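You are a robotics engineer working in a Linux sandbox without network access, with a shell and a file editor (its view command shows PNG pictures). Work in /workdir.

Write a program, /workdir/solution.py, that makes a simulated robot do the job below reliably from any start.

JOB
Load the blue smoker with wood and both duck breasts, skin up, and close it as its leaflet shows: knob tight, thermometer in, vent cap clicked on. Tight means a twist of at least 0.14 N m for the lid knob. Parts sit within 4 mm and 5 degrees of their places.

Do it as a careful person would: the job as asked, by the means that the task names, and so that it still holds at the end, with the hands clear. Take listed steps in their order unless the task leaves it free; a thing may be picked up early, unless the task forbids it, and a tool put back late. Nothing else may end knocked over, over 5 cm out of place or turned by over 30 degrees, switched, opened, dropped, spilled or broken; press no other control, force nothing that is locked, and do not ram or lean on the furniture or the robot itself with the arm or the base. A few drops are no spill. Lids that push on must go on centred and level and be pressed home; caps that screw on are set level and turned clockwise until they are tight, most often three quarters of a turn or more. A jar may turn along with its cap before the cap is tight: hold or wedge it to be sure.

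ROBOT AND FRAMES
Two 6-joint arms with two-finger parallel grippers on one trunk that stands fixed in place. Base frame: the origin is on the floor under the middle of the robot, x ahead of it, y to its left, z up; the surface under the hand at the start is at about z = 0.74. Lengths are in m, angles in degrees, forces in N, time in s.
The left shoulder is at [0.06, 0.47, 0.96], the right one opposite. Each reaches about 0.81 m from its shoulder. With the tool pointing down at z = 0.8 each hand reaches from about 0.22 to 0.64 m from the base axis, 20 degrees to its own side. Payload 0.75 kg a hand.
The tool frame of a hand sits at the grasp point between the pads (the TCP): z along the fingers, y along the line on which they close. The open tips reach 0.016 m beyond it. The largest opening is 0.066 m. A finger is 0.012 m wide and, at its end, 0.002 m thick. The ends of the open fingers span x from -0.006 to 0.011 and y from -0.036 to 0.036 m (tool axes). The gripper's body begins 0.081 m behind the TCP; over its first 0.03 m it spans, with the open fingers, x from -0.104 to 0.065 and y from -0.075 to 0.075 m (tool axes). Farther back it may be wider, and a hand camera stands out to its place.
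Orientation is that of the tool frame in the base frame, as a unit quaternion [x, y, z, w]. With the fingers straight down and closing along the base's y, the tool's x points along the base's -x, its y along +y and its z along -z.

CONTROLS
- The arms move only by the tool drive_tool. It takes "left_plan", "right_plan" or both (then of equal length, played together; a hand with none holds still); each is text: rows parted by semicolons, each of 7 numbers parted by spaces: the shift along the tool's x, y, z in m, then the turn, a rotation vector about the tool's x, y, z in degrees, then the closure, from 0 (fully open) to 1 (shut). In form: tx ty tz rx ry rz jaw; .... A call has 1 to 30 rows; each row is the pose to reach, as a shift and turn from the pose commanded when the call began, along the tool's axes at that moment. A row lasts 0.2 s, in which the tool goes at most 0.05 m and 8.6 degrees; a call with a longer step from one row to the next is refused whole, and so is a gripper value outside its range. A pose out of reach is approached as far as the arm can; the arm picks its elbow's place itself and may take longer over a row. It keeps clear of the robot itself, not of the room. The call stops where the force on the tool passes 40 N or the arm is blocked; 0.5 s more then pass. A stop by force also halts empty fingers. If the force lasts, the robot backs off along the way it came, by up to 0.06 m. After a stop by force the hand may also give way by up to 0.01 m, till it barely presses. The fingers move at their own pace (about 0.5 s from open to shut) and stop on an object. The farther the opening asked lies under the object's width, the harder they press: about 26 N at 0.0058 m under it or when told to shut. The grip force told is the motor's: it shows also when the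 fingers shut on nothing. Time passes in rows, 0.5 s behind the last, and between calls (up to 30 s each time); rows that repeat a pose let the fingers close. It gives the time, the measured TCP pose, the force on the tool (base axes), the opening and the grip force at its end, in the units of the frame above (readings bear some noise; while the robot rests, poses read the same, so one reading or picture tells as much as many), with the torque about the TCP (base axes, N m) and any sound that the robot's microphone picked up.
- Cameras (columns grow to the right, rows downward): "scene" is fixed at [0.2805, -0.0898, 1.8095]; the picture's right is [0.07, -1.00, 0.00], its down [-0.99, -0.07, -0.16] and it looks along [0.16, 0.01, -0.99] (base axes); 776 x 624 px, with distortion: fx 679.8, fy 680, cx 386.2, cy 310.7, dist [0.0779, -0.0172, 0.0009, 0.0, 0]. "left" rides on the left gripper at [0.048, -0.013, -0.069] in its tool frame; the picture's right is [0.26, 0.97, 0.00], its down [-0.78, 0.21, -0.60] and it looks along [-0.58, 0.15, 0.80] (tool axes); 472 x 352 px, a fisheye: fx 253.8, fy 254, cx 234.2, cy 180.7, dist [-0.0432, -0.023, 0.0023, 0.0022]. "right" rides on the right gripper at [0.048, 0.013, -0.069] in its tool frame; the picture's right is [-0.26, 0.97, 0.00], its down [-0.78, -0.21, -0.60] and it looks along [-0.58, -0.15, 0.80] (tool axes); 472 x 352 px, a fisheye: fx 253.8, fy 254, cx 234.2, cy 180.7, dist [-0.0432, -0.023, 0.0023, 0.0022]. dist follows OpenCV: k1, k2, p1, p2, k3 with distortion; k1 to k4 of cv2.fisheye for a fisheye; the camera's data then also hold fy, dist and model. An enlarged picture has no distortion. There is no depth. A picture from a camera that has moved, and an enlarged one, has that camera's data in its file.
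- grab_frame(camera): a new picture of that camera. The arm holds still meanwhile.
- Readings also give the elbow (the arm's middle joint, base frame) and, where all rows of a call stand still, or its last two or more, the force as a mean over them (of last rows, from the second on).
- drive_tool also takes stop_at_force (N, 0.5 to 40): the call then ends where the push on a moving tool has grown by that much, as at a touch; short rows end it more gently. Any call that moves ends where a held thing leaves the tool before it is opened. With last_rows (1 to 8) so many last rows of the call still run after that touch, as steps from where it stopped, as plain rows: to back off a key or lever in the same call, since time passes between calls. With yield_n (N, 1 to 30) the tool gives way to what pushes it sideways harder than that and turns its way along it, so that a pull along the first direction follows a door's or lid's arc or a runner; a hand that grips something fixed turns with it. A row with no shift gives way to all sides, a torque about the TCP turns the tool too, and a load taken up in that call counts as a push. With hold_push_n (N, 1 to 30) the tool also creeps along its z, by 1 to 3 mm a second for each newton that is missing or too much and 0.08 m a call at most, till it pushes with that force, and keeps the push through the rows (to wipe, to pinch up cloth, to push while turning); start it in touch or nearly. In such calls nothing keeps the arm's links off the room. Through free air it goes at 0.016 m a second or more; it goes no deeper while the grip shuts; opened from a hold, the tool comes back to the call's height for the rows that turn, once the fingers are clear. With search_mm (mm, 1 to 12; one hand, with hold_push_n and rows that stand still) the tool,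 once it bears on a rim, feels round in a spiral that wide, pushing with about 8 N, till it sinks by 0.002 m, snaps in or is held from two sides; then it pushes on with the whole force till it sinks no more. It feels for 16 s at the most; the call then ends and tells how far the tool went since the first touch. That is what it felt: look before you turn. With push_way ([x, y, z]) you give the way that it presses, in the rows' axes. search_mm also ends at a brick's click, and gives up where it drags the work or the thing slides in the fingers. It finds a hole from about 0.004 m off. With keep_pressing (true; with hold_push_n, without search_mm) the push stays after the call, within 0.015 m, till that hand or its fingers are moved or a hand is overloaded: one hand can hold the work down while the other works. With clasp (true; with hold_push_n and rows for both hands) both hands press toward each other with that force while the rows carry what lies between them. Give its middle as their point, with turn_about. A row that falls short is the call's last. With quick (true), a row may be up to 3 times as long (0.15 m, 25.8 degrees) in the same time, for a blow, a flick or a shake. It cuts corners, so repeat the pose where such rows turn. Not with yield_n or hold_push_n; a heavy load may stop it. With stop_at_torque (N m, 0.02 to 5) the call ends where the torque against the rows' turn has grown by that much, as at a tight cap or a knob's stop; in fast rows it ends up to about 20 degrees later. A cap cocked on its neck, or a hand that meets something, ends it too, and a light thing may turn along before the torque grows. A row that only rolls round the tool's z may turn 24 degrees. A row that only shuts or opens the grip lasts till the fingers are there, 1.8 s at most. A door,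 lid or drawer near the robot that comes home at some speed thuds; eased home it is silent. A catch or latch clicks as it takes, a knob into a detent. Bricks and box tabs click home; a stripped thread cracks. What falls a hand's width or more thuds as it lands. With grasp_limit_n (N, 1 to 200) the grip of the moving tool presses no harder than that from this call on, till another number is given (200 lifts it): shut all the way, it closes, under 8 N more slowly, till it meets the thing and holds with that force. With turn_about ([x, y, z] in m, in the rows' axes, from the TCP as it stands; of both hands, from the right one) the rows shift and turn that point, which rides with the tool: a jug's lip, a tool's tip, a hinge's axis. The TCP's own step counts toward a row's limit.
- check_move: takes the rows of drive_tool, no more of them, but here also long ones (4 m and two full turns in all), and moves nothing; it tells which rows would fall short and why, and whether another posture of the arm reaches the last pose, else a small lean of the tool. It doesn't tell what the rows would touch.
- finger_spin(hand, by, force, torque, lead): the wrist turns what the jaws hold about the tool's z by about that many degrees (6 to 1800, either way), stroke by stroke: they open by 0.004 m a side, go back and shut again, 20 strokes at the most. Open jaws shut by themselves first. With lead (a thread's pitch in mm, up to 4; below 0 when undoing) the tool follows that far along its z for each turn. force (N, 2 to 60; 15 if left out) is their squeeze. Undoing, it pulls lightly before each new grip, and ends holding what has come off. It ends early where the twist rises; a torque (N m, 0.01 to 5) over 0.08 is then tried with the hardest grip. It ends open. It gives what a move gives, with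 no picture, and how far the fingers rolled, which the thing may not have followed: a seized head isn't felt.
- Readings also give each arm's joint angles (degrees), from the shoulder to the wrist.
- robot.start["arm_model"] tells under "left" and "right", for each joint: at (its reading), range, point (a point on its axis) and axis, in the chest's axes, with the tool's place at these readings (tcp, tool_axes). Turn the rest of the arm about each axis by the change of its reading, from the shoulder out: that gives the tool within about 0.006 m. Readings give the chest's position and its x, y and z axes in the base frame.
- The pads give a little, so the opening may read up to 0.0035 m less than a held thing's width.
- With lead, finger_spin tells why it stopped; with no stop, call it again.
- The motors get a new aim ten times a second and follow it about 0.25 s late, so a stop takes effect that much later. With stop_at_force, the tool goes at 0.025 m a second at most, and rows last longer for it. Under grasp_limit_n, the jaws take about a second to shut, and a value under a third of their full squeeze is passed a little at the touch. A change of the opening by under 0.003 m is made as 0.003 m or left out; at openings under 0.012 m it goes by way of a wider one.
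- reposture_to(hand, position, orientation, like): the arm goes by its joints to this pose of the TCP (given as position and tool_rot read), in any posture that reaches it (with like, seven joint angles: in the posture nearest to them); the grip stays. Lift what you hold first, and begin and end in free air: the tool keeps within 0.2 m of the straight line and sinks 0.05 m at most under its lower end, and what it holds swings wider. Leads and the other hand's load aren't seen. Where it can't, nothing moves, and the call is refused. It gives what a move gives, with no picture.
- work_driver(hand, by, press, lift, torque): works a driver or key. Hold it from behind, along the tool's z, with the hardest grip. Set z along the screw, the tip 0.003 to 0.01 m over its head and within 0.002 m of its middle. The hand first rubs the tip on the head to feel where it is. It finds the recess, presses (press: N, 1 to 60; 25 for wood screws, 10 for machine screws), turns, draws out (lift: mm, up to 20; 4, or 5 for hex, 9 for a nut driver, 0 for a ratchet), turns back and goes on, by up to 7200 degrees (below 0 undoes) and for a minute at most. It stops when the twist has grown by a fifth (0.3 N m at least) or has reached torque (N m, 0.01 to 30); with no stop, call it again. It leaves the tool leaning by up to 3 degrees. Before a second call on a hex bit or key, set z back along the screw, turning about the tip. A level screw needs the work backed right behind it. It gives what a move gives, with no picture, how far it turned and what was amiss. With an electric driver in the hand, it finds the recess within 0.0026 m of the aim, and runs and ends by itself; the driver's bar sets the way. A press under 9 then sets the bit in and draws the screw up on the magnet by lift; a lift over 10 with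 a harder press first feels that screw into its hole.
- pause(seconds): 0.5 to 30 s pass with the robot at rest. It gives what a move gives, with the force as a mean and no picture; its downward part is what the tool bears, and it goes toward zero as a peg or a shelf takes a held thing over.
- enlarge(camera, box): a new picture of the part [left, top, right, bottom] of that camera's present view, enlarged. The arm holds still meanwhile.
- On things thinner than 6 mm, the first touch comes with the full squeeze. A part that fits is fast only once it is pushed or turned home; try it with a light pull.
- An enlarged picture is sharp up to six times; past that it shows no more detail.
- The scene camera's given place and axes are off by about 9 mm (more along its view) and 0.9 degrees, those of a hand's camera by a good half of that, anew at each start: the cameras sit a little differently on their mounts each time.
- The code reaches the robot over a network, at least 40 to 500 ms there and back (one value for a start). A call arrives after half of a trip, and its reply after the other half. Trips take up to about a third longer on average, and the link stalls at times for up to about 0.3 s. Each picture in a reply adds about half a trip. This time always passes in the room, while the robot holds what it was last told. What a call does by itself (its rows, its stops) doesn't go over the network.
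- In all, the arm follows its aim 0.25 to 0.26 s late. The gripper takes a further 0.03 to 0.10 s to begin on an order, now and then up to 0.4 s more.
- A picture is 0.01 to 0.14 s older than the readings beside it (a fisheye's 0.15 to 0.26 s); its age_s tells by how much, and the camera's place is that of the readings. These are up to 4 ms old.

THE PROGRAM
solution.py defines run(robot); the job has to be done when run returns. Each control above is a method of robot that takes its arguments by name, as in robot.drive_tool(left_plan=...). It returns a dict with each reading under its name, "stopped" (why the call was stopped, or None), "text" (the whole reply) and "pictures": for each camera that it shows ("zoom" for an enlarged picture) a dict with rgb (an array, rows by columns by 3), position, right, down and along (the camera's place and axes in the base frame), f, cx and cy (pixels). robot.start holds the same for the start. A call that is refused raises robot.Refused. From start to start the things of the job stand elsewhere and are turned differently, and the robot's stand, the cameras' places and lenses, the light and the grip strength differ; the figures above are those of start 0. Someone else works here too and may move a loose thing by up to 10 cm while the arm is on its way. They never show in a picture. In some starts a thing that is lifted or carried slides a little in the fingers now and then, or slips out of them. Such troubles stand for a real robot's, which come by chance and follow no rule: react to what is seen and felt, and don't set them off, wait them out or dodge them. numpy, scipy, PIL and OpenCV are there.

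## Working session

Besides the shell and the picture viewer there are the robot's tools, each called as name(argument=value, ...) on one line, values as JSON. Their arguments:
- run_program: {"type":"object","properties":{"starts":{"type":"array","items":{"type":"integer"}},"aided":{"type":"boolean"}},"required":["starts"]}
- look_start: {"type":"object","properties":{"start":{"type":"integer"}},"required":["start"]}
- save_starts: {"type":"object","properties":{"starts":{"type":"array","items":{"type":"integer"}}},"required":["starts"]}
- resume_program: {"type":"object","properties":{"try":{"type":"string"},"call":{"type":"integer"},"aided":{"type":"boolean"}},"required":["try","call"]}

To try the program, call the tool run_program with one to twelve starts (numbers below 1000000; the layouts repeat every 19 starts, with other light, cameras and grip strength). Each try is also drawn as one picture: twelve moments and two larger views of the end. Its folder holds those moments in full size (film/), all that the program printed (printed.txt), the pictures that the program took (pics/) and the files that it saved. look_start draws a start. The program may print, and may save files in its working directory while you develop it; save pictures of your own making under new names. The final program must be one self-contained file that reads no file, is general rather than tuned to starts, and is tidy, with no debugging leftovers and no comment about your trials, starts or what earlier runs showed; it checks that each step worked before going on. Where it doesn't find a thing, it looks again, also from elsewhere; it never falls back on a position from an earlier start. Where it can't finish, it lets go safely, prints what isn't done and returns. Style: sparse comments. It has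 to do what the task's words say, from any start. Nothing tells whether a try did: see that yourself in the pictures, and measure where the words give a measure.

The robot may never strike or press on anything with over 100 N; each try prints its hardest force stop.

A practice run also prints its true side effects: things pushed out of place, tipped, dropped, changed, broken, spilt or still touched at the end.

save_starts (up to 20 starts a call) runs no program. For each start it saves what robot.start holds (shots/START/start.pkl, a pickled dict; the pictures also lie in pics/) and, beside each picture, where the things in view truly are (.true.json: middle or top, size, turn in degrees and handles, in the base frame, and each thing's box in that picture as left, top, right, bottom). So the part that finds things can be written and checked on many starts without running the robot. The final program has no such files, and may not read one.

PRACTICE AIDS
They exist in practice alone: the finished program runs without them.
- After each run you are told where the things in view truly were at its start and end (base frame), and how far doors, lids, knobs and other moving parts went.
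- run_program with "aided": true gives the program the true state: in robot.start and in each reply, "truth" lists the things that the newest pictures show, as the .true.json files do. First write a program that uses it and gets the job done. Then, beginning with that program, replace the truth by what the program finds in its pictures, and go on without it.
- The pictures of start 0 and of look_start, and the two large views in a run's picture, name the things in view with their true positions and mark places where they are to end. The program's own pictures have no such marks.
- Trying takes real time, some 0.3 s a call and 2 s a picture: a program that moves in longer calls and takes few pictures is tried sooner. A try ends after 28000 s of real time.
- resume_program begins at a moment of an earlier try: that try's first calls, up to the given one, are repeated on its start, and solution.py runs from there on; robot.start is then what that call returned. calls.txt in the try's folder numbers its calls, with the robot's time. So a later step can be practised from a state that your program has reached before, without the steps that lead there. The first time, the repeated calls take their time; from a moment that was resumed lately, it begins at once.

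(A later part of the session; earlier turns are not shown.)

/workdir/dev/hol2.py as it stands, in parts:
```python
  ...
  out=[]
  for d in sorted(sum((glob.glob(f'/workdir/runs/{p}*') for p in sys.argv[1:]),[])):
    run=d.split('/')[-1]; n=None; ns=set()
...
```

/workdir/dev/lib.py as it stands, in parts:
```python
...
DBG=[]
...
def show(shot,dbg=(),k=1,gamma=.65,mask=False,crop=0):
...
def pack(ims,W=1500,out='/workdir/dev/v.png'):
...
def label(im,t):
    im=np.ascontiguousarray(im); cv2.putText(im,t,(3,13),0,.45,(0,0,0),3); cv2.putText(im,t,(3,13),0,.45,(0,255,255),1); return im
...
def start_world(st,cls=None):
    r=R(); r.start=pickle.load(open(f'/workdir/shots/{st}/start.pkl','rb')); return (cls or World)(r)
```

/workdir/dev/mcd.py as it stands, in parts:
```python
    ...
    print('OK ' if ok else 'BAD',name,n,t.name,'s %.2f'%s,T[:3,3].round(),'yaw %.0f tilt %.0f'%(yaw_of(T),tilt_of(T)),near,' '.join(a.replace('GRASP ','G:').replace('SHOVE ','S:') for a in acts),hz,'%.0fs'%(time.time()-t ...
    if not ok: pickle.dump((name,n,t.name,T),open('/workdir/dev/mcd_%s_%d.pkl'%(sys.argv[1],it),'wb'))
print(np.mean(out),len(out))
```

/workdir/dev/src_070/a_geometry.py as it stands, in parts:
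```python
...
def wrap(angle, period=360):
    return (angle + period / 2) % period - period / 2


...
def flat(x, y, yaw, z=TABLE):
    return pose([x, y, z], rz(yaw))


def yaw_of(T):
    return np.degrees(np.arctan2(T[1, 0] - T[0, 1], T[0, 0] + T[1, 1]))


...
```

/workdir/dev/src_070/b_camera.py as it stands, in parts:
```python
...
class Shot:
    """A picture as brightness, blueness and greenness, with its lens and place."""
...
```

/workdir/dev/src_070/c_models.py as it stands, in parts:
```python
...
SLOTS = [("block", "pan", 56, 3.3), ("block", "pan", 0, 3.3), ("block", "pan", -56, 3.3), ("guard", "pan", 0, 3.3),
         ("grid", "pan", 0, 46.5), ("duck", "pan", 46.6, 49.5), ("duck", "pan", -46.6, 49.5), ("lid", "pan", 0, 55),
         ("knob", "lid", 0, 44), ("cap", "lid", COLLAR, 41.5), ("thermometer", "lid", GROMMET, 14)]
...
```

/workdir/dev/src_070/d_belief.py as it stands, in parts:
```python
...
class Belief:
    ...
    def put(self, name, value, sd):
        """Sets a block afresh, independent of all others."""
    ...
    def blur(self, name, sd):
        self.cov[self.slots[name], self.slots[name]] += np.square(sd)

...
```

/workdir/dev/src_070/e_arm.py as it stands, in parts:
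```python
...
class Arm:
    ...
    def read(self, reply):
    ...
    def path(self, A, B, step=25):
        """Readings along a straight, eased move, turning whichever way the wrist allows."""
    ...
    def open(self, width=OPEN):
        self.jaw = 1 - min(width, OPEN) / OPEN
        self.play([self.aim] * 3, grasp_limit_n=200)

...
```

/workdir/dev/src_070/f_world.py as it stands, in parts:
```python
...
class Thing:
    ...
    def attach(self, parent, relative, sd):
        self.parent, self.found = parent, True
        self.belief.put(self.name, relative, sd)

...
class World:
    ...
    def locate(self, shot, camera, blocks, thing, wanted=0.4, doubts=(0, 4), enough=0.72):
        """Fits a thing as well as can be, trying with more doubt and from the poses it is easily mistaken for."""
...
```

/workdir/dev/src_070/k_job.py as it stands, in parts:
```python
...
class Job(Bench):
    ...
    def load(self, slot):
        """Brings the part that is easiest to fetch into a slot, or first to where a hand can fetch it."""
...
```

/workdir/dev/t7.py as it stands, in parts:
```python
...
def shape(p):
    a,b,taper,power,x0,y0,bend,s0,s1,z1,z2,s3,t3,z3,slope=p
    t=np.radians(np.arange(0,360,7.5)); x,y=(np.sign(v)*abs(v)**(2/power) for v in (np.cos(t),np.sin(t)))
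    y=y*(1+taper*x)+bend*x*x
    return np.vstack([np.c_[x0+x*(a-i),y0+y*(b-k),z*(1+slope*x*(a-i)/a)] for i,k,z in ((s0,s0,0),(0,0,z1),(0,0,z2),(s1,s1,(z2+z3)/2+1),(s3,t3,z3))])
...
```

run_program(starts=[1000,1001,1002,1003,1004,1005,1006,1007,1008,1009,1010,1011])

```text
start 1000: the program ran to its end; ended at 1244 s after 842 calls; force stops 0; side effects: none; picture: runs/070_start1000/film.png
truly, at the start (base frame, m): smoker pan middle [0.605, 0.167, 0.771], turned -89.0 degrees; cherry wood block middle [0.369, -0.054, 0.748], turned 169.0 degrees; cherry wood block middle [0.405, -0.194, 0.748], turned -90.0 degrees; cherry wood block middle [0.34, -0.269, 0.748], turned 113.0 degrees; drip guard middle [0.604, 0.016, 0.758], turned -91.0 degrees; wire smoker grid middle [0.615, -0.156, 0.755], turned -95.0 degrees; cured duck breast middle [0.382, 0.371, 0.761], turned -84.0 degrees; cured duck breast middle [0.403, 0.228, 0.761], turned -80.0 degrees; smoker lid middle [0.594, 0.33, 0.766], turned -84.0 degrees; lid thermometer middle [0.457, 0.04, 0.772], turned -93.0 degrees; lid knob middle [0.275, 0.119, 0.754], turned 153.0 degrees; vent cap middle [0.455, 0.0, 0.788], turned 87.0 degrees; narrow meat board middle [0.392, 0.3, 0.744], turned -82.0 degrees; thermometer stand middle [0.456, 0.022, 0.76], turned -93.0 degrees; smoked duck chunk middle [0.449, -0.274, 0.762], turned 99.0 degrees; smoked duck chunk middle [0.523, -0.274, 0.762], turned 90.0 degrees
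truly, at the end (base frame, m): smoker pan middle [0.294, -0.006, 0.771], turned -89.0 degrees; smoker lid middle [0.295, -0.007, 0.821], turned -89.0 degrees; lid thermometer middle [0.378, -0.006, 0.835], turned -89.0 degrees; lid knob middle [0.295, -0.007, 0.849], turned 112.0 degrees; vent cap middle [0.225, -0.008, 0.844], turned 90.0 degrees
Setback: the pan is not where it was.
The smoker is loaded and closed.

start 1001: the program ran to its end; ended at 1287 s after 766 calls; force stops 0; side effects: none; picture: runs/070_start1001/film.png
truly, at the start (base frame, m): smoker pan middle [0.604, 0.157, 0.771], turned -88.0 degrees; cherry wood block middle [0.426, -0.151, 0.748], turned 155.0 degrees; cherry wood block middle [0.356, -0.145, 0.748], turned -119.0 degrees; cherry wood block middle [0.29, -0.219, 0.748], turned 53.0 degrees; drip guard middle [0.589, 0.012, 0.758], turned -91.0 degrees; wire smoker grid middle [0.618, -0.152, 0.755], turned -90.0 degrees; cured duck breast middle [0.383, 0.341, 0.761], turned -92.0 degrees; cured duck breast middle [0.382, 0.197, 0.761], turned -88.0 degrees; smoker lid middle [0.594, 0.328, 0.766], turned -98.0 degrees; lid thermometer middle [0.406, 0.074, 0.772], turned -60.0 degrees; lid knob middle [0.352, -0.046, 0.754], turned -124.0 degrees; vent cap middle [0.426, 0.039, 0.788], turned 120.0 degrees; thermometer stand middle [0.415, 0.058, 0.76], turned -60.0 degrees; smoked duck chunk middle [0.449, -0.274, 0.762], turned 99.0 degrees; smoked duck chunk middle [0.523, -0.274, 0.762], turned 90.0 degrees; narrow meat board middle [0.382, 0.269, 0.744], turned -90.0 degrees
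truly, at the end (base frame, m): smoker pan middle [0.299, -0.005, 0.771], turned -89.0 degrees; smoker lid middle [0.299, -0.006, 0.821], turned -89.0 degrees; lid thermometer middle [0.382, -0.005, 0.835], turned -90.0 degrees; lid knob middle [0.299, -0.006, 0.849], turned 145.0 degrees; vent cap middle [0.229, -0.006, 0.844], turned 98.0 degrees
The smoker is loaded and closed.

start 1002: the program ran to its end; ended at 1310 s after 899 calls; force stops 0; side effects: none; picture: runs/070_start1002/film.png
truly, at the start (base frame, m): smoker pan middle [0.603, 0.168, 0.771], turned -93.0 degrees; cherry wood block middle [0.355, -0.147, 0.748], turned 88.0 degrees; cherry wood block middle [0.433, -0.037, 0.748], turned -65.0 degrees; cherry wood block middle [0.329, -0.257, 0.748], turned -77.0 degrees; drip guard middle [0.585, 0.006, 0.758], turned -95.0 degrees; wire smoker grid middle [0.57, -0.152, 0.755], turned -86.0 degrees; cured duck breast middle [0.399, 0.337, 0.761], turned -106.0 degrees; cured duck breast middle [0.365, 0.197, 0.761], turned -102.0 degrees; smoker lid middle [0.587, 0.355, 0.766], turned -92.0 degrees; lid thermometer middle [0.39, 0.077, 0.772], turned -61.0 degrees; lid knob middle [0.276, -0.031, 0.754], turned 84.0 degrees; vent cap middle [0.409, 0.042, 0.788], turned 119.0 degrees; thermometer stand middle [0.399, 0.062, 0.76], turned -61.0 degrees; smoked duck chunk middle [0.449, -0.274, 0.762], turned 99.0 degrees; narrow meat board middle [0.382, 0.267, 0.744], turned -104.0 degrees; smoked duck chunk middle [0.523, -0.274, 0.762], turned 90.0 degrees
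truly, at the end (base frame, m): smoker pan middle [0.302, 0.0, 0.771], turned -89.0 degrees; smoker lid middle [0.303, -0.001, 0.821], turned -89.0 degrees; lid thermometer middle [0.386, 0.0, 0.835], turned -89.0 degrees; lid knob middle [0.303, -0.001, 0.849], turned 22.0 degrees; vent cap middle [0.233, -0.002, 0.844], turned 92.0 degrees
Setback: the block is not where it was.
The smoker is loaded and closed.

start 1003: the program ran to its end; ended at 1281 s after 872 calls; force stops 0; side effects: none; picture: runs/070_start1003/film.png
truly, at the start (base frame, m): smoker pan middle [0.599, 0.066, 0.771], turned -82.0 degrees; cherry wood block middle [0.313, -0.303, 0.748], turned 30.0 degrees; cherry wood block middle [0.396, -0.091, 0.748], turned -89.0 degrees; cherry wood block middle [0.353, -0.224, 0.748], turned 93.0 degrees; drip guard middle [0.615, -0.093, 0.758], turned -89.0 degrees; wire smoker grid middle [0.607, -0.252, 0.755], turned -90.0 degrees; cured duck breast middle [0.376, 0.236, 0.761], turned -83.0 degrees; cured duck breast middle [0.398, 0.094, 0.761], turned -79.0 degrees; smoker lid middle [0.596, 0.255, 0.766], turned -89.0 degrees; lid thermometer middle [0.466, -0.065, 0.772], turned -106.0 degrees; lid knob middle [0.368, -0.162, 0.754], turned -32.0 degrees; vent cap middle [0.455, -0.103, 0.788], turned 74.0 degrees; narrow meat board middle [0.387, 0.165, 0.744], turned -81.0 degrees; thermometer stand middle [0.461, -0.082, 0.76], turned -106.0 degrees; smoked duck chunk middle [0.449, -0.374, 0.762], turned 99.0 degrees; smoked duck chunk middle [0.523, -0.374, 0.762], turned 90.0 degrees
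truly, at the end (base frame, m): smoker pan middle [0.299, -0.061, 0.771], turned -90.0 degrees; smoker lid middle [0.299, -0.06, 0.821], turned -90.0 degrees; lid thermometer middle [0.382, -0.06, 0.835], turned -90.0 degrees; lid knob middle [0.299, -0.06, 0.849], turned -150.0 degrees; vent cap middle [0.229, -0.06, 0.844], turned 135.0 degrees
Setback: the pan is not where it was.
The smoker is loaded and closed.

start 1004: the program ran to its end; ended at 1383 s after 867 calls; force stops 0; side effects: none; picture: runs/070_start1004/film.png
truly, at the start (base frame, m): smoker pan middle [0.606, 0.178, 0.771], turned -85.0 degrees; cherry wood block middle [0.413, -0.064, 0.748], turned 129.0 degrees; cherry wood block middle [0.328, -0.035, 0.748], turned 4.0 degrees; cherry wood block middle [0.327, -0.093, 0.748], turned 99.0 degrees; drip guard middle [0.6, 0.013, 0.758], turned -90.0 degrees; wire smoker grid middle [0.57, -0.133, 0.755], turned -92.0 degrees; cured duck breast middle [0.369, 0.344, 0.761], turned -85.0 degrees; cured duck breast middle [0.387, 0.201, 0.761], turned -81.0 degrees; smoker lid middle [0.597, 0.347, 0.766], turned -92.0 degrees; lid thermometer middle [0.418, 0.04, 0.772], turned -98.0 degrees; lid knob middle [0.289, 0.028, 0.754], turned 68.0 degrees; vent cap middle [0.413, 0.0, 0.788], turned 82.0 degrees; narrow meat board middle [0.378, 0.273, 0.744], turned -83.0 degrees; thermometer stand middle [0.416, 0.022, 0.76], turned -98.0 degrees; smoked duck chunk middle [0.523, -0.274, 0.762], turned 90.0 degrees
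truly, at the end (base frame, m): smoker pan middle [0.301, 0.02, 0.771], turned -91.0 degrees; smoker lid middle [0.302, 0.019, 0.821], turned -91.0 degrees; lid thermometer middle [0.385, 0.017, 0.835], turned -91.0 degrees; lid knob middle [0.302, 0.019, 0.849], turned -56.0 degrees; vent cap middle [0.232, 0.021, 0.844], turned 89.0 degrees
The smoker is loaded and closed.

start 1005: the program ran to its end; ended at 1459 s after 900 calls; force stops 0; side effects: none; picture: runs/070_start1005/film.png
truly, at the start (base frame, m): smoker pan middle [0.608, 0.077, 0.771], turned -90.0 degrees; cherry wood block middle [0.365, -0.125, 0.748], turned 10.0 degrees; cherry wood block middle [0.309, -0.303, 0.748], turned -113.0 degrees; cherry wood block middle [0.444, -0.17, 0.748], turned 41.0 degrees; drip guard middle [0.611, -0.098, 0.758], turned -81.0 degrees; wire smoker grid middle [0.616, -0.251, 0.755], turned 91.0 degrees; cured duck breast middle [0.358, 0.196, 0.761], turned -93.0 degrees; cured duck breast middle [0.356, 0.052, 0.761], turned -89.0 degrees; smoker lid middle [0.593, 0.253, 0.766], turned -99.0 degrees; lid thermometer middle [0.439, -0.046, 0.772], turned -99.0 degrees; lid knob middle [0.38, -0.258, 0.754], turned 130.0 degrees; vent cap middle [0.433, -0.086, 0.788], turned 81.0 degrees; thermometer stand middle [0.436, -0.064, 0.76], turned -99.0 degrees; narrow meat board middle [0.357, 0.124, 0.744], turned -91.0 degrees; smoked duck chunk middle [0.449, -0.374, 0.762], turned 99.0 degrees; smoked duck chunk middle [0.523, -0.374, 0.762], turned 90.0 degrees
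truly, at the end (base frame, m): smoker pan middle [0.3, -0.101, 0.771], turned -90.0 degrees; smoker lid middle [0.3, -0.1, 0.821], turned -90.0 degrees; lid thermometer middle [0.384, -0.1, 0.835], turned -90.0 degrees; lid knob middle [0.3, -0.1, 0.849], turned 36.0 degrees; vent cap middle [0.23, -0.101, 0.844], turned 87.0 degrees; narrow meat board middle [0.357, 0.124, 0.744], turned -91.0 degrees
The block is 2.6 mm and 0.8 degrees off its place.
The smoker is loaded and closed.

start 1006: the program ran to its end; ended at 1282 s after 758 calls; force stops 0; side effects: none; picture: runs/070_start1006/film.png
truly, at the start (base frame, m): smoker pan middle [0.587, -0.032, 0.771], turned -92.0 degrees; cherry wood block middle [0.336, 0.023, 0.748], turned 103.0 degrees; cherry wood block middle [0.419, -0.367, 0.748], turned -87.0 degrees; cherry wood block middle [0.431, -0.259, 0.748], turned 137.0 degrees; drip guard middle [0.597, -0.188, 0.758], turned -90.0 degrees; wire smoker grid middle [0.587, -0.348, 0.755], turned -81.0 degrees; cured duck breast middle [0.431, 0.152, 0.761], turned -92.0 degrees; cured duck breast middle [0.431, 0.008, 0.761], turned -88.0 degrees; smoker lid middle [0.59, 0.167, 0.766], turned -85.0 degrees; lid thermometer middle [0.403, -0.147, 0.772], turned -126.0 degrees; lid knob middle [0.305, -0.259, 0.754], turned -52.0 degrees; vent cap middle [0.379, -0.179, 0.788], turned 54.0 degrees; thermometer stand middle [0.392, -0.162, 0.76], turned -126.0 degrees; narrow meat board middle [0.431, 0.08, 0.744], turned -90.0 degrees; smoked duck chunk middle [0.449, -0.474, 0.762], turned 99.0 degrees
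truly, at the end (base frame, m): smoker pan middle [0.296, -0.146, 0.771], turned -90.0 degrees; smoker lid middle [0.297, -0.145, 0.821], turned -90.0 degrees; lid thermometer middle [0.38, -0.145, 0.835], turned -91.0 degrees; lid knob middle [0.297, -0.145, 0.849], turned 160.0 degrees; vent cap middle [0.227, -0.145, 0.844], turned 89.0 degrees
Setback: the right arm stopped: stopped in row 6 (right hand): the held thing left the tool; the commanded pose is now the measured one.
The smoker is loaded and closed.

start 1007: the program ran to its end; ended at 1414 s after 841 calls; force stops 0; side effects: none; picture: runs/070_start1007/film.png
truly, at the start (base frame, m): smoker pan middle [0.594, -0.033, 0.771], turned -82.0 degrees; cherry wood block middle [0.305, -0.028, 0.748], turned -79.0 degrees; cherry wood block middle [0.445, -0.31, 0.748], turned 103.0 degrees; cherry wood block middle [0.44, -0.25, 0.748], turned 71.0 degrees; drip guard middle [0.597, -0.188, 0.758], turned -90.0 degrees; wire smoker grid middle [0.6, -0.352, 0.755], turned -81.0 degrees; cured duck breast middle [0.428, 0.173, 0.761], turned -94.0 degrees; cured duck breast middle [0.424, 0.029, 0.761], turned -90.0 degrees; smoker lid middle [0.596, 0.158, 0.766], turned -86.0 degrees; lid thermometer middle [0.384, -0.121, 0.772], turned -70.0 degrees; lid knob middle [0.378, -0.308, 0.754], turned 99.0 degrees; vent cap middle [0.397, -0.159, 0.788], turned 110.0 degrees; thermometer stand middle [0.39, -0.138, 0.76], turned -70.0 degrees; narrow meat board middle [0.426, 0.101, 0.744], turned -92.0 degrees; smoked duck chunk middle [0.449, -0.474, 0.762], turned 99.0 degrees; smoked duck chunk middle [0.523, -0.474, 0.762], turned 90.0 degrees
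truly, at the end (base frame, m): smoker pan middle [0.297, -0.122, 0.771], turned -89.0 degrees; smoker lid middle [0.297, -0.122, 0.821], turned -90.0 degrees; lid thermometer middle [0.38, -0.121, 0.835], turned -90.0 degrees; lid knob middle [0.297, -0.122, 0.849], turned 43.0 degrees; vent cap middle [0.227, -0.122, 0.844], turned 91.0 degrees
Setback: the block is not where it was.
The smoker is loaded and closed.

start 1008: the program ran to its end; ended at 1431 s after 872 calls; force stops 0; side effects: none; picture: runs/070_start1008/film.png
truly, at the start (base frame, m): smoker pan middle [0.591, 0.065, 0.771], turned -91.0 degrees; cherry wood block middle [0.47, -0.051, 0.748], turned 79.0 degrees; cherry wood block middle [0.352, -0.181, 0.748], turned 134.0 degrees; cherry wood block middle [0.369, -0.258, 0.748], turned -73.0 degrees; drip guard middle [0.602, -0.086, 0.758], turned -89.0 degrees; wire smoker grid middle [0.544, -0.238, 0.755], turned -87.0 degrees; cured duck breast middle [0.424, 0.248, 0.761], turned -104.0 degrees; cured duck breast middle [0.395, 0.107, 0.761], turned -100.0 degrees; smoker lid middle [0.589, 0.232, 0.766], turned -89.0 degrees; lid thermometer middle [0.398, -0.06, 0.772], turned -85.0 degrees; lid knob middle [0.295, -0.261, 0.754], turned 142.0 degrees; vent cap middle [0.402, -0.1, 0.788], turned 95.0 degrees; thermometer stand middle [0.4, -0.078, 0.76], turned -85.0 degrees; narrow meat board middle [0.409, 0.178, 0.744], turned -102.0 degrees; smoked duck chunk middle [0.449, -0.374, 0.762], turned 99.0 degrees; smoked duck chunk middle [0.523, -0.374, 0.762], turned 90.0 degrees
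truly, at the end (base frame, m): smoker pan middle [0.297, -0.053, 0.771], turned -90.0 degrees; smoker lid middle [0.298, -0.054, 0.821], turned -90.0 degrees; lid thermometer middle [0.381, -0.054, 0.835], turned -91.0 degrees; lid knob middle [0.298, -0.054, 0.849], turned 46.0 degrees; vent cap middle [0.228, -0.054, 0.844], turned -42.0 degrees
The smoker is loaded and closed.

start 1009: the program ran to its end; ended at 1115 s after 793 calls; force stops 0; side effects: none; picture: runs/070_start1009/film.png
truly, at the start (base frame, m): smoker pan middle [0.603, 0.077, 0.771], turned -92.0 degrees; cherry wood block middle [0.347, -0.001, 0.748], turned 99.0 degrees; cherry wood block middle [0.378, -0.324, 0.748], turned -120.0 degrees; cherry wood block middle [0.277, -0.161, 0.748], turned 34.0 degrees; drip guard middle [0.57, -0.08, 0.758], turned -86.0 degrees; wire smoker grid middle [0.528, -0.241, 0.755], turned -82.0 degrees; cured duck breast middle [0.432, 0.269, 0.761], turned -92.0 degrees; cured duck breast middle [0.431, 0.125, 0.761], turned -88.0 degrees; smoker lid middle [0.6, 0.255, 0.766], turned 90.0 degrees; lid thermometer middle [0.406, -0.068, 0.772], turned -60.0 degrees; lid knob middle [0.298, -0.283, 0.754], turned 64.0 degrees; vent cap middle [0.427, -0.103, 0.788], turned 120.0 degrees; narrow meat board middle [0.432, 0.197, 0.744], turned -90.0 degrees; thermometer stand middle [0.416, -0.084, 0.76], turned -60.0 degrees; smoked duck chunk middle [0.449, -0.374, 0.762], turned 99.0 degrees; smoked duck chunk middle [0.523, -0.374, 0.762], turned 90.0 degrees
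truly, at the end (base frame, m): smoker pan middle [0.3, -0.035, 0.771], turned -90.0 degrees; smoker lid middle [0.3, -0.034, 0.821], turned -90.0 degrees; lid thermometer middle [0.383, -0.034, 0.835], turned -90.0 degrees; lid knob middle [0.3, -0.034, 0.849], turned 24.0 degrees; vent cap middle [0.23, -0.034, 0.844], turned 135.0 degrees
The smoker is loaded and closed.

start 1010: the program ran to its end; ended at 1222 s after 818 calls; force stops 0; side effects: none; picture: runs/070_start1010/film.png
truly, at the start (base frame, m): smoker pan middle [0.587, 0.065, 0.771], turned -88.0 degrees; cherry wood block middle [0.383, -0.21, 0.748], turned -95.0 degrees; cherry wood block middle [0.33, -0.077, 0.748], turned -69.0 degrees; cherry wood block middle [0.439, -0.209, 0.748], turned 155.0 degrees; drip guard middle [0.583, -0.099, 0.758], turned -91.0 degrees; wire smoker grid middle [0.599, -0.25, 0.755], turned -88.0 degrees; cured duck breast middle [0.394, 0.267, 0.761], turned -85.0 degrees; cured duck breast middle [0.412, 0.124, 0.761], turned -81.0 degrees; smoker lid middle [0.591, 0.261, 0.766], turned -96.0 degrees; lid thermometer middle [0.441, -0.072, 0.772], turned -107.0 degrees; lid knob middle [0.294, -0.327, 0.754], turned 175.0 degrees; vent cap middle [0.429, -0.11, 0.788], turned 73.0 degrees; thermometer stand middle [0.436, -0.089, 0.76], turned -107.0 degrees; narrow meat board middle [0.403, 0.196, 0.744], turned -83.0 degrees; smoked duck chunk middle [0.449, -0.374, 0.762], turned 99.0 degrees; smoked duck chunk middle [0.523, -0.374, 0.762], turned 90.0 degrees
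truly, at the end (base frame, m): smoker pan middle [0.292, -0.038, 0.771], turned -90.0 degrees; smoker lid middle [0.293, -0.037, 0.821], turned -89.0 degrees; lid thermometer middle [0.376, -0.036, 0.835], turned -90.0 degrees; lid knob middle [0.293, -0.037, 0.849], turned 117.0 degrees; vent cap middle [0.223, -0.038, 0.844], turned 134.0 degrees
Setback: the left arm stopped: stopped in row 10 (left hand): the held thing left the tool; the commanded pose is now the measured one.
The smoker is loaded and closed.

start 1011: the program ran to its end; ended at 1717 s after 935 calls; force stops 0; side effects: none; picture: runs/070_start1011/film.png
truly, at the start (base frame, m): smoker pan middle [0.61, 0.064, 0.771], turned -88.0 degrees; cherry wood block middle [0.331, -0.005, 0.748], turned -20.0 degrees; cherry wood block middle [0.519, -0.069, 0.748], turned -132.0 degrees; cherry wood block middle [0.594, -0.058, 0.748], turned 55.0 degrees; drip guard middle [0.305, -0.191, 0.758], turned -16.0 degrees; wire smoker grid middle [0.571, -0.202, 0.755], turned -94.0 degrees; cured duck breast middle [0.425, 0.245, 0.761], turned -89.0 degrees; cured duck breast middle [0.433, 0.102, 0.761], turned -85.0 degrees; smoker lid middle [0.597, 0.242, 0.766], turned -92.0 degrees; lid thermometer middle [0.431, -0.053, 0.772], turned -85.0 degrees; lid knob middle [0.424, -0.285, 0.754], turned 83.0 degrees; vent cap middle [0.434, -0.093, 0.788], turned 95.0 degrees; narrow meat board middle [0.429, 0.174, 0.744], turned -87.0 degrees; thermometer stand middle [0.432, -0.071, 0.76], turned -85.0 degrees
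truly, at the end (base frame, m): smoker pan middle [0.297, -0.053, 0.771], turned -91.0 degrees; smoker lid middle [0.298, -0.052, 0.821], turned -91.0 degrees; lid thermometer middle [0.381, -0.053, 0.835], turned -91.0 degrees; lid knob middle [0.298, -0.052, 0.849], turned -67.0 degrees; vent cap middle [0.228, -0.051, 0.844], turned 144.0 degrees
Setback: the block stands otherwise than planned.
Setback: the block stands otherwise than planned.
The smoker is loaded and closed.
```

```bash
cd /workdir/runs/070_start1011; ls | head; ls pics | sed -n 1,12p; ls pics | wc -l; sed -n 1,14p calls.txt | cut -c1-200; grep -c . calls.txt; grep -n -i -E "torque|twist|heard" calls.txt | head -5 | cut -c1-200; ls film; cat printed.txt; ls /workdir/dev/*.py | tr '\n' ' ' | sed 's#/workdir/dev/##g'
```

```text
calls.txt
film
film.png
pics
printed.txt
solution.py
000_left.json
000_left.png
000_right.json
000_right.png
000_scene.json
000_scene.png
003_left.json
003_left.png
007_left.json
007_left.png
011_left.json
011_left.png
596
1 1.2 s reposture_to
2 2.8 s drive_tool
3 3.1 s grab_frame
4 5.3 s reposture_to
5 6.8 s drive_tool
6 7.2 s grab_frame
7 10.1 s reposture_to
8 11.6 s drive_tool
9 11.9 s grab_frame
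10 14.0 s reposture_to
11 15.7 s drive_tool
12 16.1 s grab_frame
13 18.2 s reposture_to
14 19.7 s drive_tool
935
00_0s.png
01_70s.png
02_174s.png
03_308s.png
04_485s.png
05_609s.png
06_848s.png
07_1081s.png
08_1230s.png
09_1354s.png
10_1581s.png
11_1717s.png
Setback: the block stands otherwise than planned.
Setback: the block stands otherwise than planned.
The smoker is loaded and closed.
a1.py a2.py a3.py a4.py arm0.py arm1.py b1.py b2.py b3.py b4.py b5.py b6.py b7.py b8.py b9.py ba.py base.py bench.py bf.py bt.py c1.py c2.py c3.py cal.py cal1.py cal2.py cal3.py cal4.py cal5.py cal6.py capinv.py capstat.py ck.py crops.py cw.py d3.py d4.py devpre.py dial.py dial2.py dims.py dk.py dl.py dp.py dr.py dry.py e1.py e100.py e101.py e2.py e3.py e4.py e5.py e6.py e7.py e8.py e_dk.py e_dk2.py e_dk3.py e_dk4.py e_dk5.py e_dk6.py e_dk7.py e_or.py ed.py f1.py f2.py f3.py fallback_043.py fd.py fin.py final_070.py fing.py fs.py g1.py g2.py g3.py g4.py g5.py g6.py g7.py g8.py g9.py gb.py geo.py gt.py gt2.py hol.py hol2.py k1.py k2.py k3.py kin0.py last.py lay.py leaf.py lib.py lid1.py lid2.py lid3.py lid4.py ls.py lv.py m3.py m4.py main_a.py main_b.py main_c.py main_d.py main_f.py main_g.py main_h.py main_k.py main_l.py main_r.py main_s.py main_x.py mc.py mc2.py mcd.py mcf.py mont.py ov.py pf.py s1.py sheet.py sl.py sr.py sr2.py st.py st2.py st3.py st4.py sth.py stone.py stone2.py stone3.py stuck.py sv.py t1.py t10.py t11.py t12.py t13.py t14.py t15.py t2.py t20.py t207.py t21.py t22.py t23.py t24.py t25.py t26.py t27.py t3.py t30.py t31.py t4.py t5.py t6.py t7.py t8.py t9.py t_first.py t_fl.py vis0.py why.py why2.py x0.py x1.py x2.py x3.py x4.py zs.py zs2.py 
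```

```bash
cd /workdir/dev; cat ../runs/070_start1011/pics/000_scene.json | head -c 600; echo; cat > inside.py <<'E'
# inside.py PREFIX : the enlarged pictures of the pan with all blocks and with both breasts, from an unaided run
from lib import *
import os
from PIL import Image
def shot_of(f):
    d=json.load(open(f[:-4]+'.json')); d['rgb']=np.array(Image.open(f).convert('RGB')); return Shot(d)
ims=[]
for d in sorted(glob.glob(f'/workdir/runs/{sys.argv[1]}*')):
    calls={int(l.split()[0]):l.split()[-1] for l in open(d+'/calls.txt') if l[0].isdigit()}
    zs=[]
    for f in sorted(glob.glob(d+'/pics/*_zoom.png'),key=lambda f:int(os.path.basename(f).split('_')[0])):
        n=int(os.path.basename(f).split('_')[0]); k=n-1
        while calls.get(k)=='enlarge': k-=1
        if not os.path.exists(d+'/pics/%03d_scene.png'%k) or calls.get(n+1)=='enlarge': continue
        s=shot_of(f); ray=s.T[:3,:3]@[(s.size[0]/2-s.lens['cx'])/s.lens['f'],(s.size[1]/2-s.lens['cy'])/s.lens['f'],1]
        c=s.T[:3,3]+ray*(780-s.T[2,3])/ray[2]
        if abs(c[0]-298)<30 and s.size.max()/s.lens['f']>.2:
            h,w=s.tones.shape[:2]; zs.append((n,s,(s.tones[h*3//10:h*7//10,w*4//10:w*6//10,1]>.18).mean()))
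    steel=[i for i,z in enumerate(zs) if z[2]<.2]
    for i in (steel[0]-1,steel[-1]):
        n,s,_=zs[i]; ims.append(label(show(s,(),250/s.size[1],.8),'%s #%d'%(d[-4:],n)))
pack(ims)
E
python3 inside.py 070
```

```text
{"position": [0.3429, -0.2087, 1.7163], "right": [0.9169, -0.3991, 0.0], "down": [-0.3859, -0.8866, -0.2551], "along": [0.1018, 0.2339, -0.9669], "f": 693.2, "cx": 386.2, "cy": 310.7, "fy": 693.4, "dist": [0.0779, -0.0172, 0.0009, 0.0, 0], "model": "radial", "age_s": 0.101}
```

View /workdir/dev/v.png

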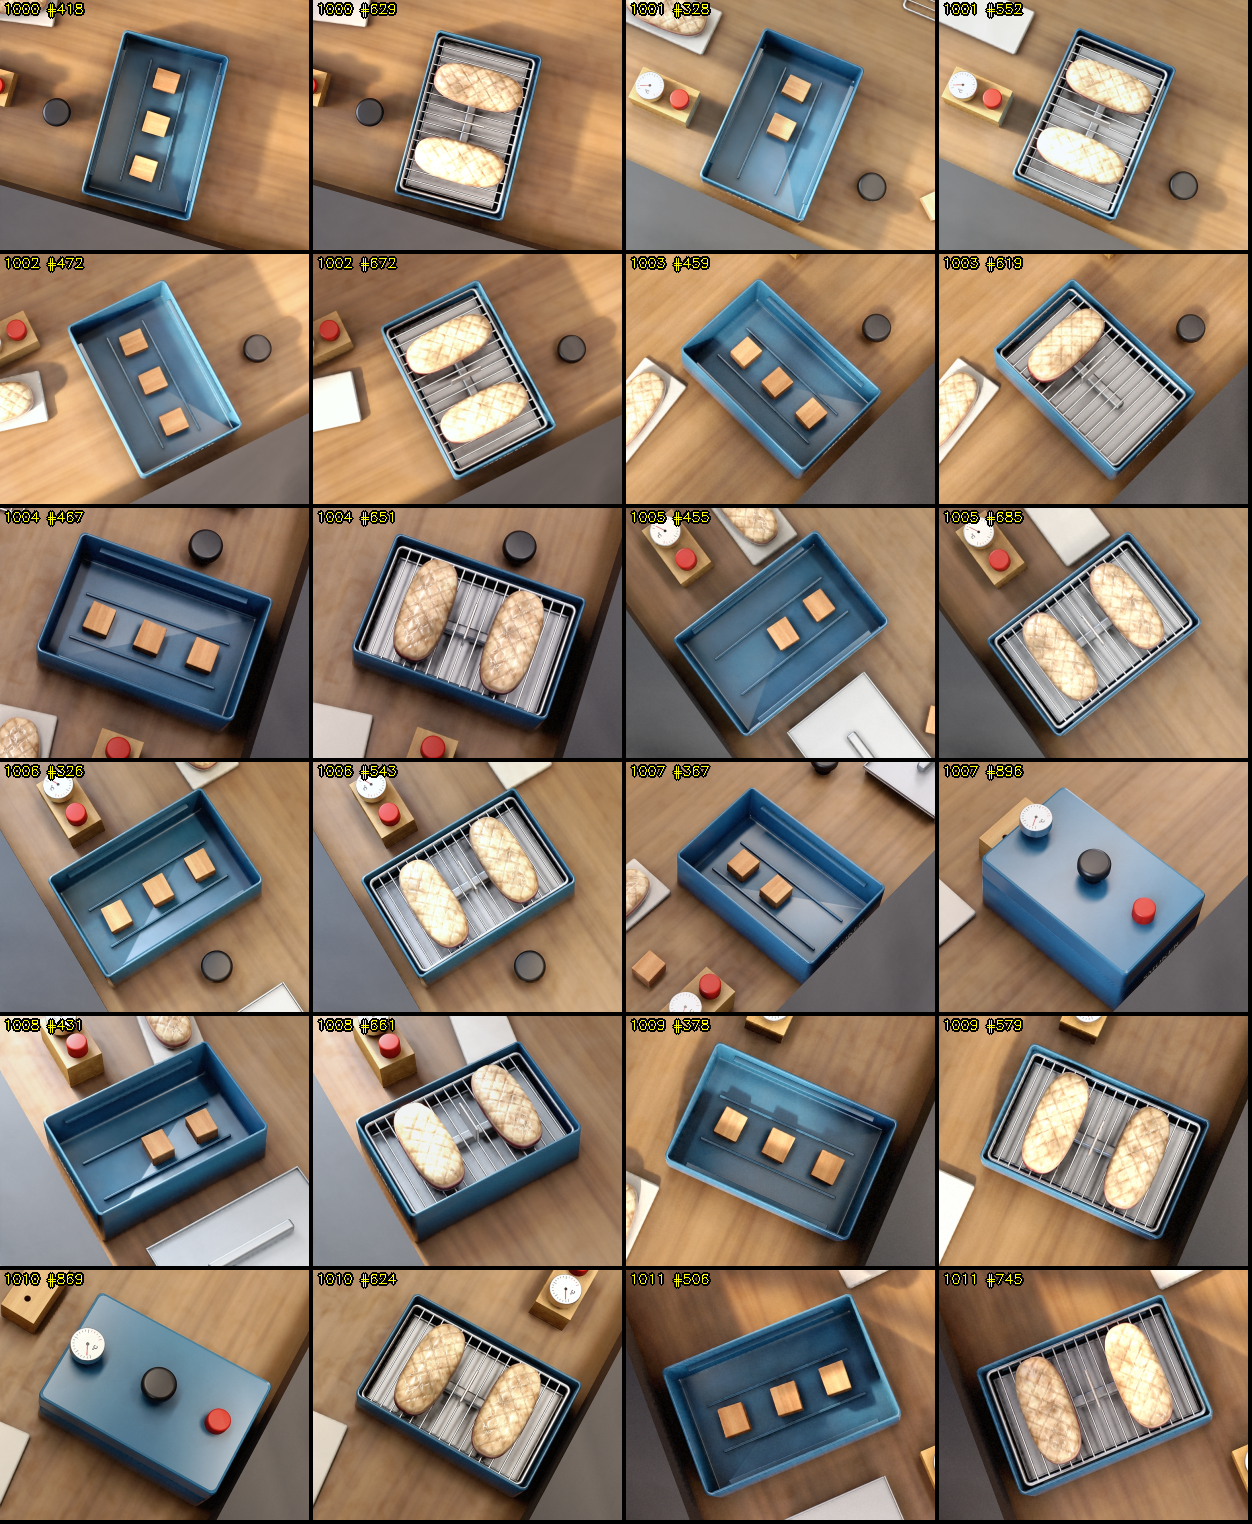

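```bash
cd /workdir/dev; cat > inside.py <<'E'
# inside.py PREFIX : measures the parts in the pan on the enlarged pictures of an unaided run
from lib import *
import os
from PIL import Image
def data_of(f):
    d=json.load(open(f[:-4]+'.json')); d['rgb']=np.array(Image.open(f).convert('RGB')); return d
def measure(s,c,sorts,below):
    w=start_world(0); w.scene_mount=s.T.copy(); w.belief.put('scene',np.eye(4),[.01]*6)
    for n in ('cap','thermometer'): w.things[n].found=False
    pan=w.things['pan']; pan.attach(None,flat(c[0],c[1],-90),[6,6,10,.7,.7,3]); parts=[]; cnt={}
    for slot in SLOTS[:7]:
        cnt[slot[0]]=cnt.get(slot[0],0)+1; th=w.things[slot[0]+(' %d'%cnt[slot[0]] if slot[0] in('block','duck') else '')]
        if slot[0] in sorts+below: th.attach(pan,flat(0,slot[2],0,slot[3]),[.01]*6); th.slot=slot
        if slot[0] in sorts: parts.append(th)
    if not w.locate(s,w.scene_camera,['scene'],pan,.3): return None
    w.locate(s,w.scene_camera,['scene'],pan,.3); out=[]
    for th in parts:
        w.belief.blur(th.name,[2.5,2.5,0,0,0,2]); sh=w.locate(s,w.scene_camera,['scene'],th,.3); T=w.belief[th.name]
        out.append((sh,np.hypot(T[0,3],T[1,3]-th.slot[2]),abs(wrap(yaw_of(T),180))))
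    DBG.clear(); return out
ims=[]
for d in sorted(sum((glob.glob(f'/workdir/runs/{p}*') for p in sys.argv[2:]),[])):
    calls={int(l.split()[0]):l.split()[-1] for l in open(d+'/calls.txt') if l[0].isdigit()}; zs=[]
    for f in sorted(glob.glob(d+'/pics/*_zoom.png'),key=lambda f:int(os.path.basename(f).split('_')[0])):
        n=int(os.path.basename(f).split('_')[0]); k=n-1
        while calls.get(k)=='enlarge': k-=1
        if not os.path.exists(d+'/pics/%03d_scene.png'%k) or calls.get(n+1)=='enlarge': continue
        s=Shot(data_of(f)); ray=s.T[:3,:3]@[(s.size[0]/2-s.lens['cx'])/s.lens['f'],(s.size[1]/2-s.lens['cy'])/s.lens['f'],1]
        c=s.T[:3,3]+ray*(775-s.T[2,3])/ray[2]
        if abs(c[0]-298)<35 and s.size.max()/s.lens['f']>.2: zs.append((n,s,c))
    line=d[-4:]; stop=len(zs)
    for sorts,below,least in ((('duck',),('grid','guard'),.42),(('grid',),('guard',),.45),(('guard',),(),.6),(('block',),(),.5)):
        for i in range(stop-1,-1,-1):
            n,s,c=zs[i]; T=s.T.copy(); m=measure(s,c,sorts,below); s.T=T
            if m and min(x[0] for x in m)>least:
                line+='  %s #%d '%(sorts[0],n)+' '.join('%.1f/%.0f'%x[1:] for x in m); stop=i-(sorts[0]=='duck')
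                if sorts[0] in('duck','block'): ims.append(label(show(s,(),215/s.size[1],.8),'%s #%d'%(d[-4:],n)))
                break
        else: line+='  %s NOT FOUND'%sorts[0]
    print(line,flush=True)
pack(ims,1500,sys.argv[1])
E
python3 inside.py /workdir/dev/v.png 070_start100{0,1,2,3,4,5} > i1.txt & python3 inside.py /workdir/dev/v2.png 070_start100{6,7,8,9} 070_start101 > i2.txt; wait; cat i1.txt i2.txt
```

```text
1000  duck #629 1.1/0 0.4/0  grid #530 1.7/0  guard #478 1.7/0  block #418 1.2/0 1.3/0 0.9/0
1001  duck #552 2.1/0 0.9/0  grid NOT FOUND  guard NOT FOUND  block NOT FOUND
1002  duck #672 1.6/1 1.9/0  grid #589 2.7/0  guard #539 0.2/1  block #472 1.2/1 2.1/0 0.1/1
1003  duck NOT FOUND  grid #619 0.6/0  guard #519 1.2/0  block #459 0.5/1 0.7/1 0.8/1
1004  duck #651 0.1/0 1.8/1  grid #567 1.4/0  guard #467 2.6/0  block NOT FOUND
1005  duck #685 0.4/0 1.6/0  grid #547 8.2/0  guard NOT FOUND  block NOT FOUND
1006  duck #543 0.4/0 1.1/1  grid #431 1.2/0  guard #389 0.8/0  block #326 1.8/1 1.0/0 0.6/1
1007  duck NOT FOUND  grid #564 1.1/0  guard #520 1.2/0  block NOT FOUND
1008  duck #661 2.0/0 1.4/0  grid #571 2.9/0  guard #526 1.2/0  block NOT FOUND
1009  duck #579 1.7/0 0.4/0  grid #500 4.9/0  guard #451 0.3/0  block #378 0.7/0 0.5/0 1.5/1
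1010  duck #624 1.0/1 1.6/0  grid #485 1.1/0  guard #445 0.8/0  block #382 1.5/0 1.3/0 0.5/0
1011  duck #745 1.3/1 2.1/0  grid #647 6.3/0  guard #564 1.4/0  block #506 0.4/0 2.1/1 1.0/0
```

```bash
cd /workdir/dev; python3 - <<'E'
s=open('inside.py').read()
a=s.index("    calls={"); b=s.index("        s=Shot(data_of(f))")
s=s[:a]+'''    P=sorted((int(os.path.basename(f).split('_')[0]),os.path.basename(f).split('_')[1][:-4],f) for f in glob.glob(d+'/pics/*.png')); zs=[]
    for i,(n,cam,f) in enumerate(P):
        k=i
        while P[k][1]=='zoom': k-=1
        if cam!='zoom' or P[k][1]!='scene' or (i+1<len(P) and P[i+1][1]=='zoom'): continue
'''+s[b:]
open('inside.py','w').write(s)
E
python3 inside.py /workdir/dev/v.png 070_start100{0,1,2,3,4,5} > i1.txt & python3 inside.py /workdir/dev/v2.png 070_start100{6,7,8,9} 070_start101 > i2.txt; wait; cat i1.txt i2.txt; python3 -c "
import cv2,numpy as np
a,b=cv2.imread('v.png'),cv2.imread('v2.png'); W=max(a.shape[1],b.shape[1]); cv2.imwrite('v.png',np.vstack([np.pad(x,((0,0),(0,W-x.shape[1]),(0,0))) for x in (a,b)]))"
```

```text
1000  duck #629 1.1/0 0.4/0  grid #530 1.7/0  guard #478 1.7/0  block #418 1.2/0 1.3/0 0.9/0
1001  duck #552 2.1/0 0.9/0  grid #469 2.3/0  guard #426 1.1/0  block #367 1.7/0 2.1/1 1.0/0
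1002  duck #672 1.6/1 1.9/0  grid #589 2.7/0  guard #539 0.2/1  block #472 1.2/1 2.1/0 0.1/1
1003  duck #660 0.2/0 1.0/0  grid #567 0.5/0  guard #519 1.2/0  block #459 0.5/1 0.7/1 0.8/1
1004  duck #651 0.1/0 1.8/1  grid #567 1.4/0  guard #522 1.1/0  block #467 1.0/1 0.5/1 1.8/0
1005  duck #685 0.4/0 1.6/0  grid #584 0.7/0  guard #547 0.9/0  block #497 0.1/0 1.8/0 1.6/0
1006  duck #543 0.4/0 1.1/1  grid #458 1.2/0  guard #431 1.0/0  block #326 1.8/1 1.0/0 0.6/1
1007  duck #606 0.6/1 1.7/0  grid #520 0.9/0  guard #471 0.7/0  block #413 2.1/1 1.4/0 0.9/0
1008  duck #661 2.0/0 1.4/0  grid #571 2.9/0  guard #526 1.2/0  block #465 1.5/0 1.5/0 2.4/1
1009  duck #579 1.7/0 0.4/0  grid #500 4.9/0  guard #451 0.3/0  block #378 0.7/0 0.5/0 1.5/1
1010  duck #624 1.0/1 1.6/0  grid #546 1.2/0  guard #486 0.5/0  block #383 1.5/0 1.1/0 0.7/0
1011  duck #745 1.3/1 2.1/0  grid #647 6.3/0  guard #564 1.4/0  block #506 0.4/0 2.1/1 1.0/0
```

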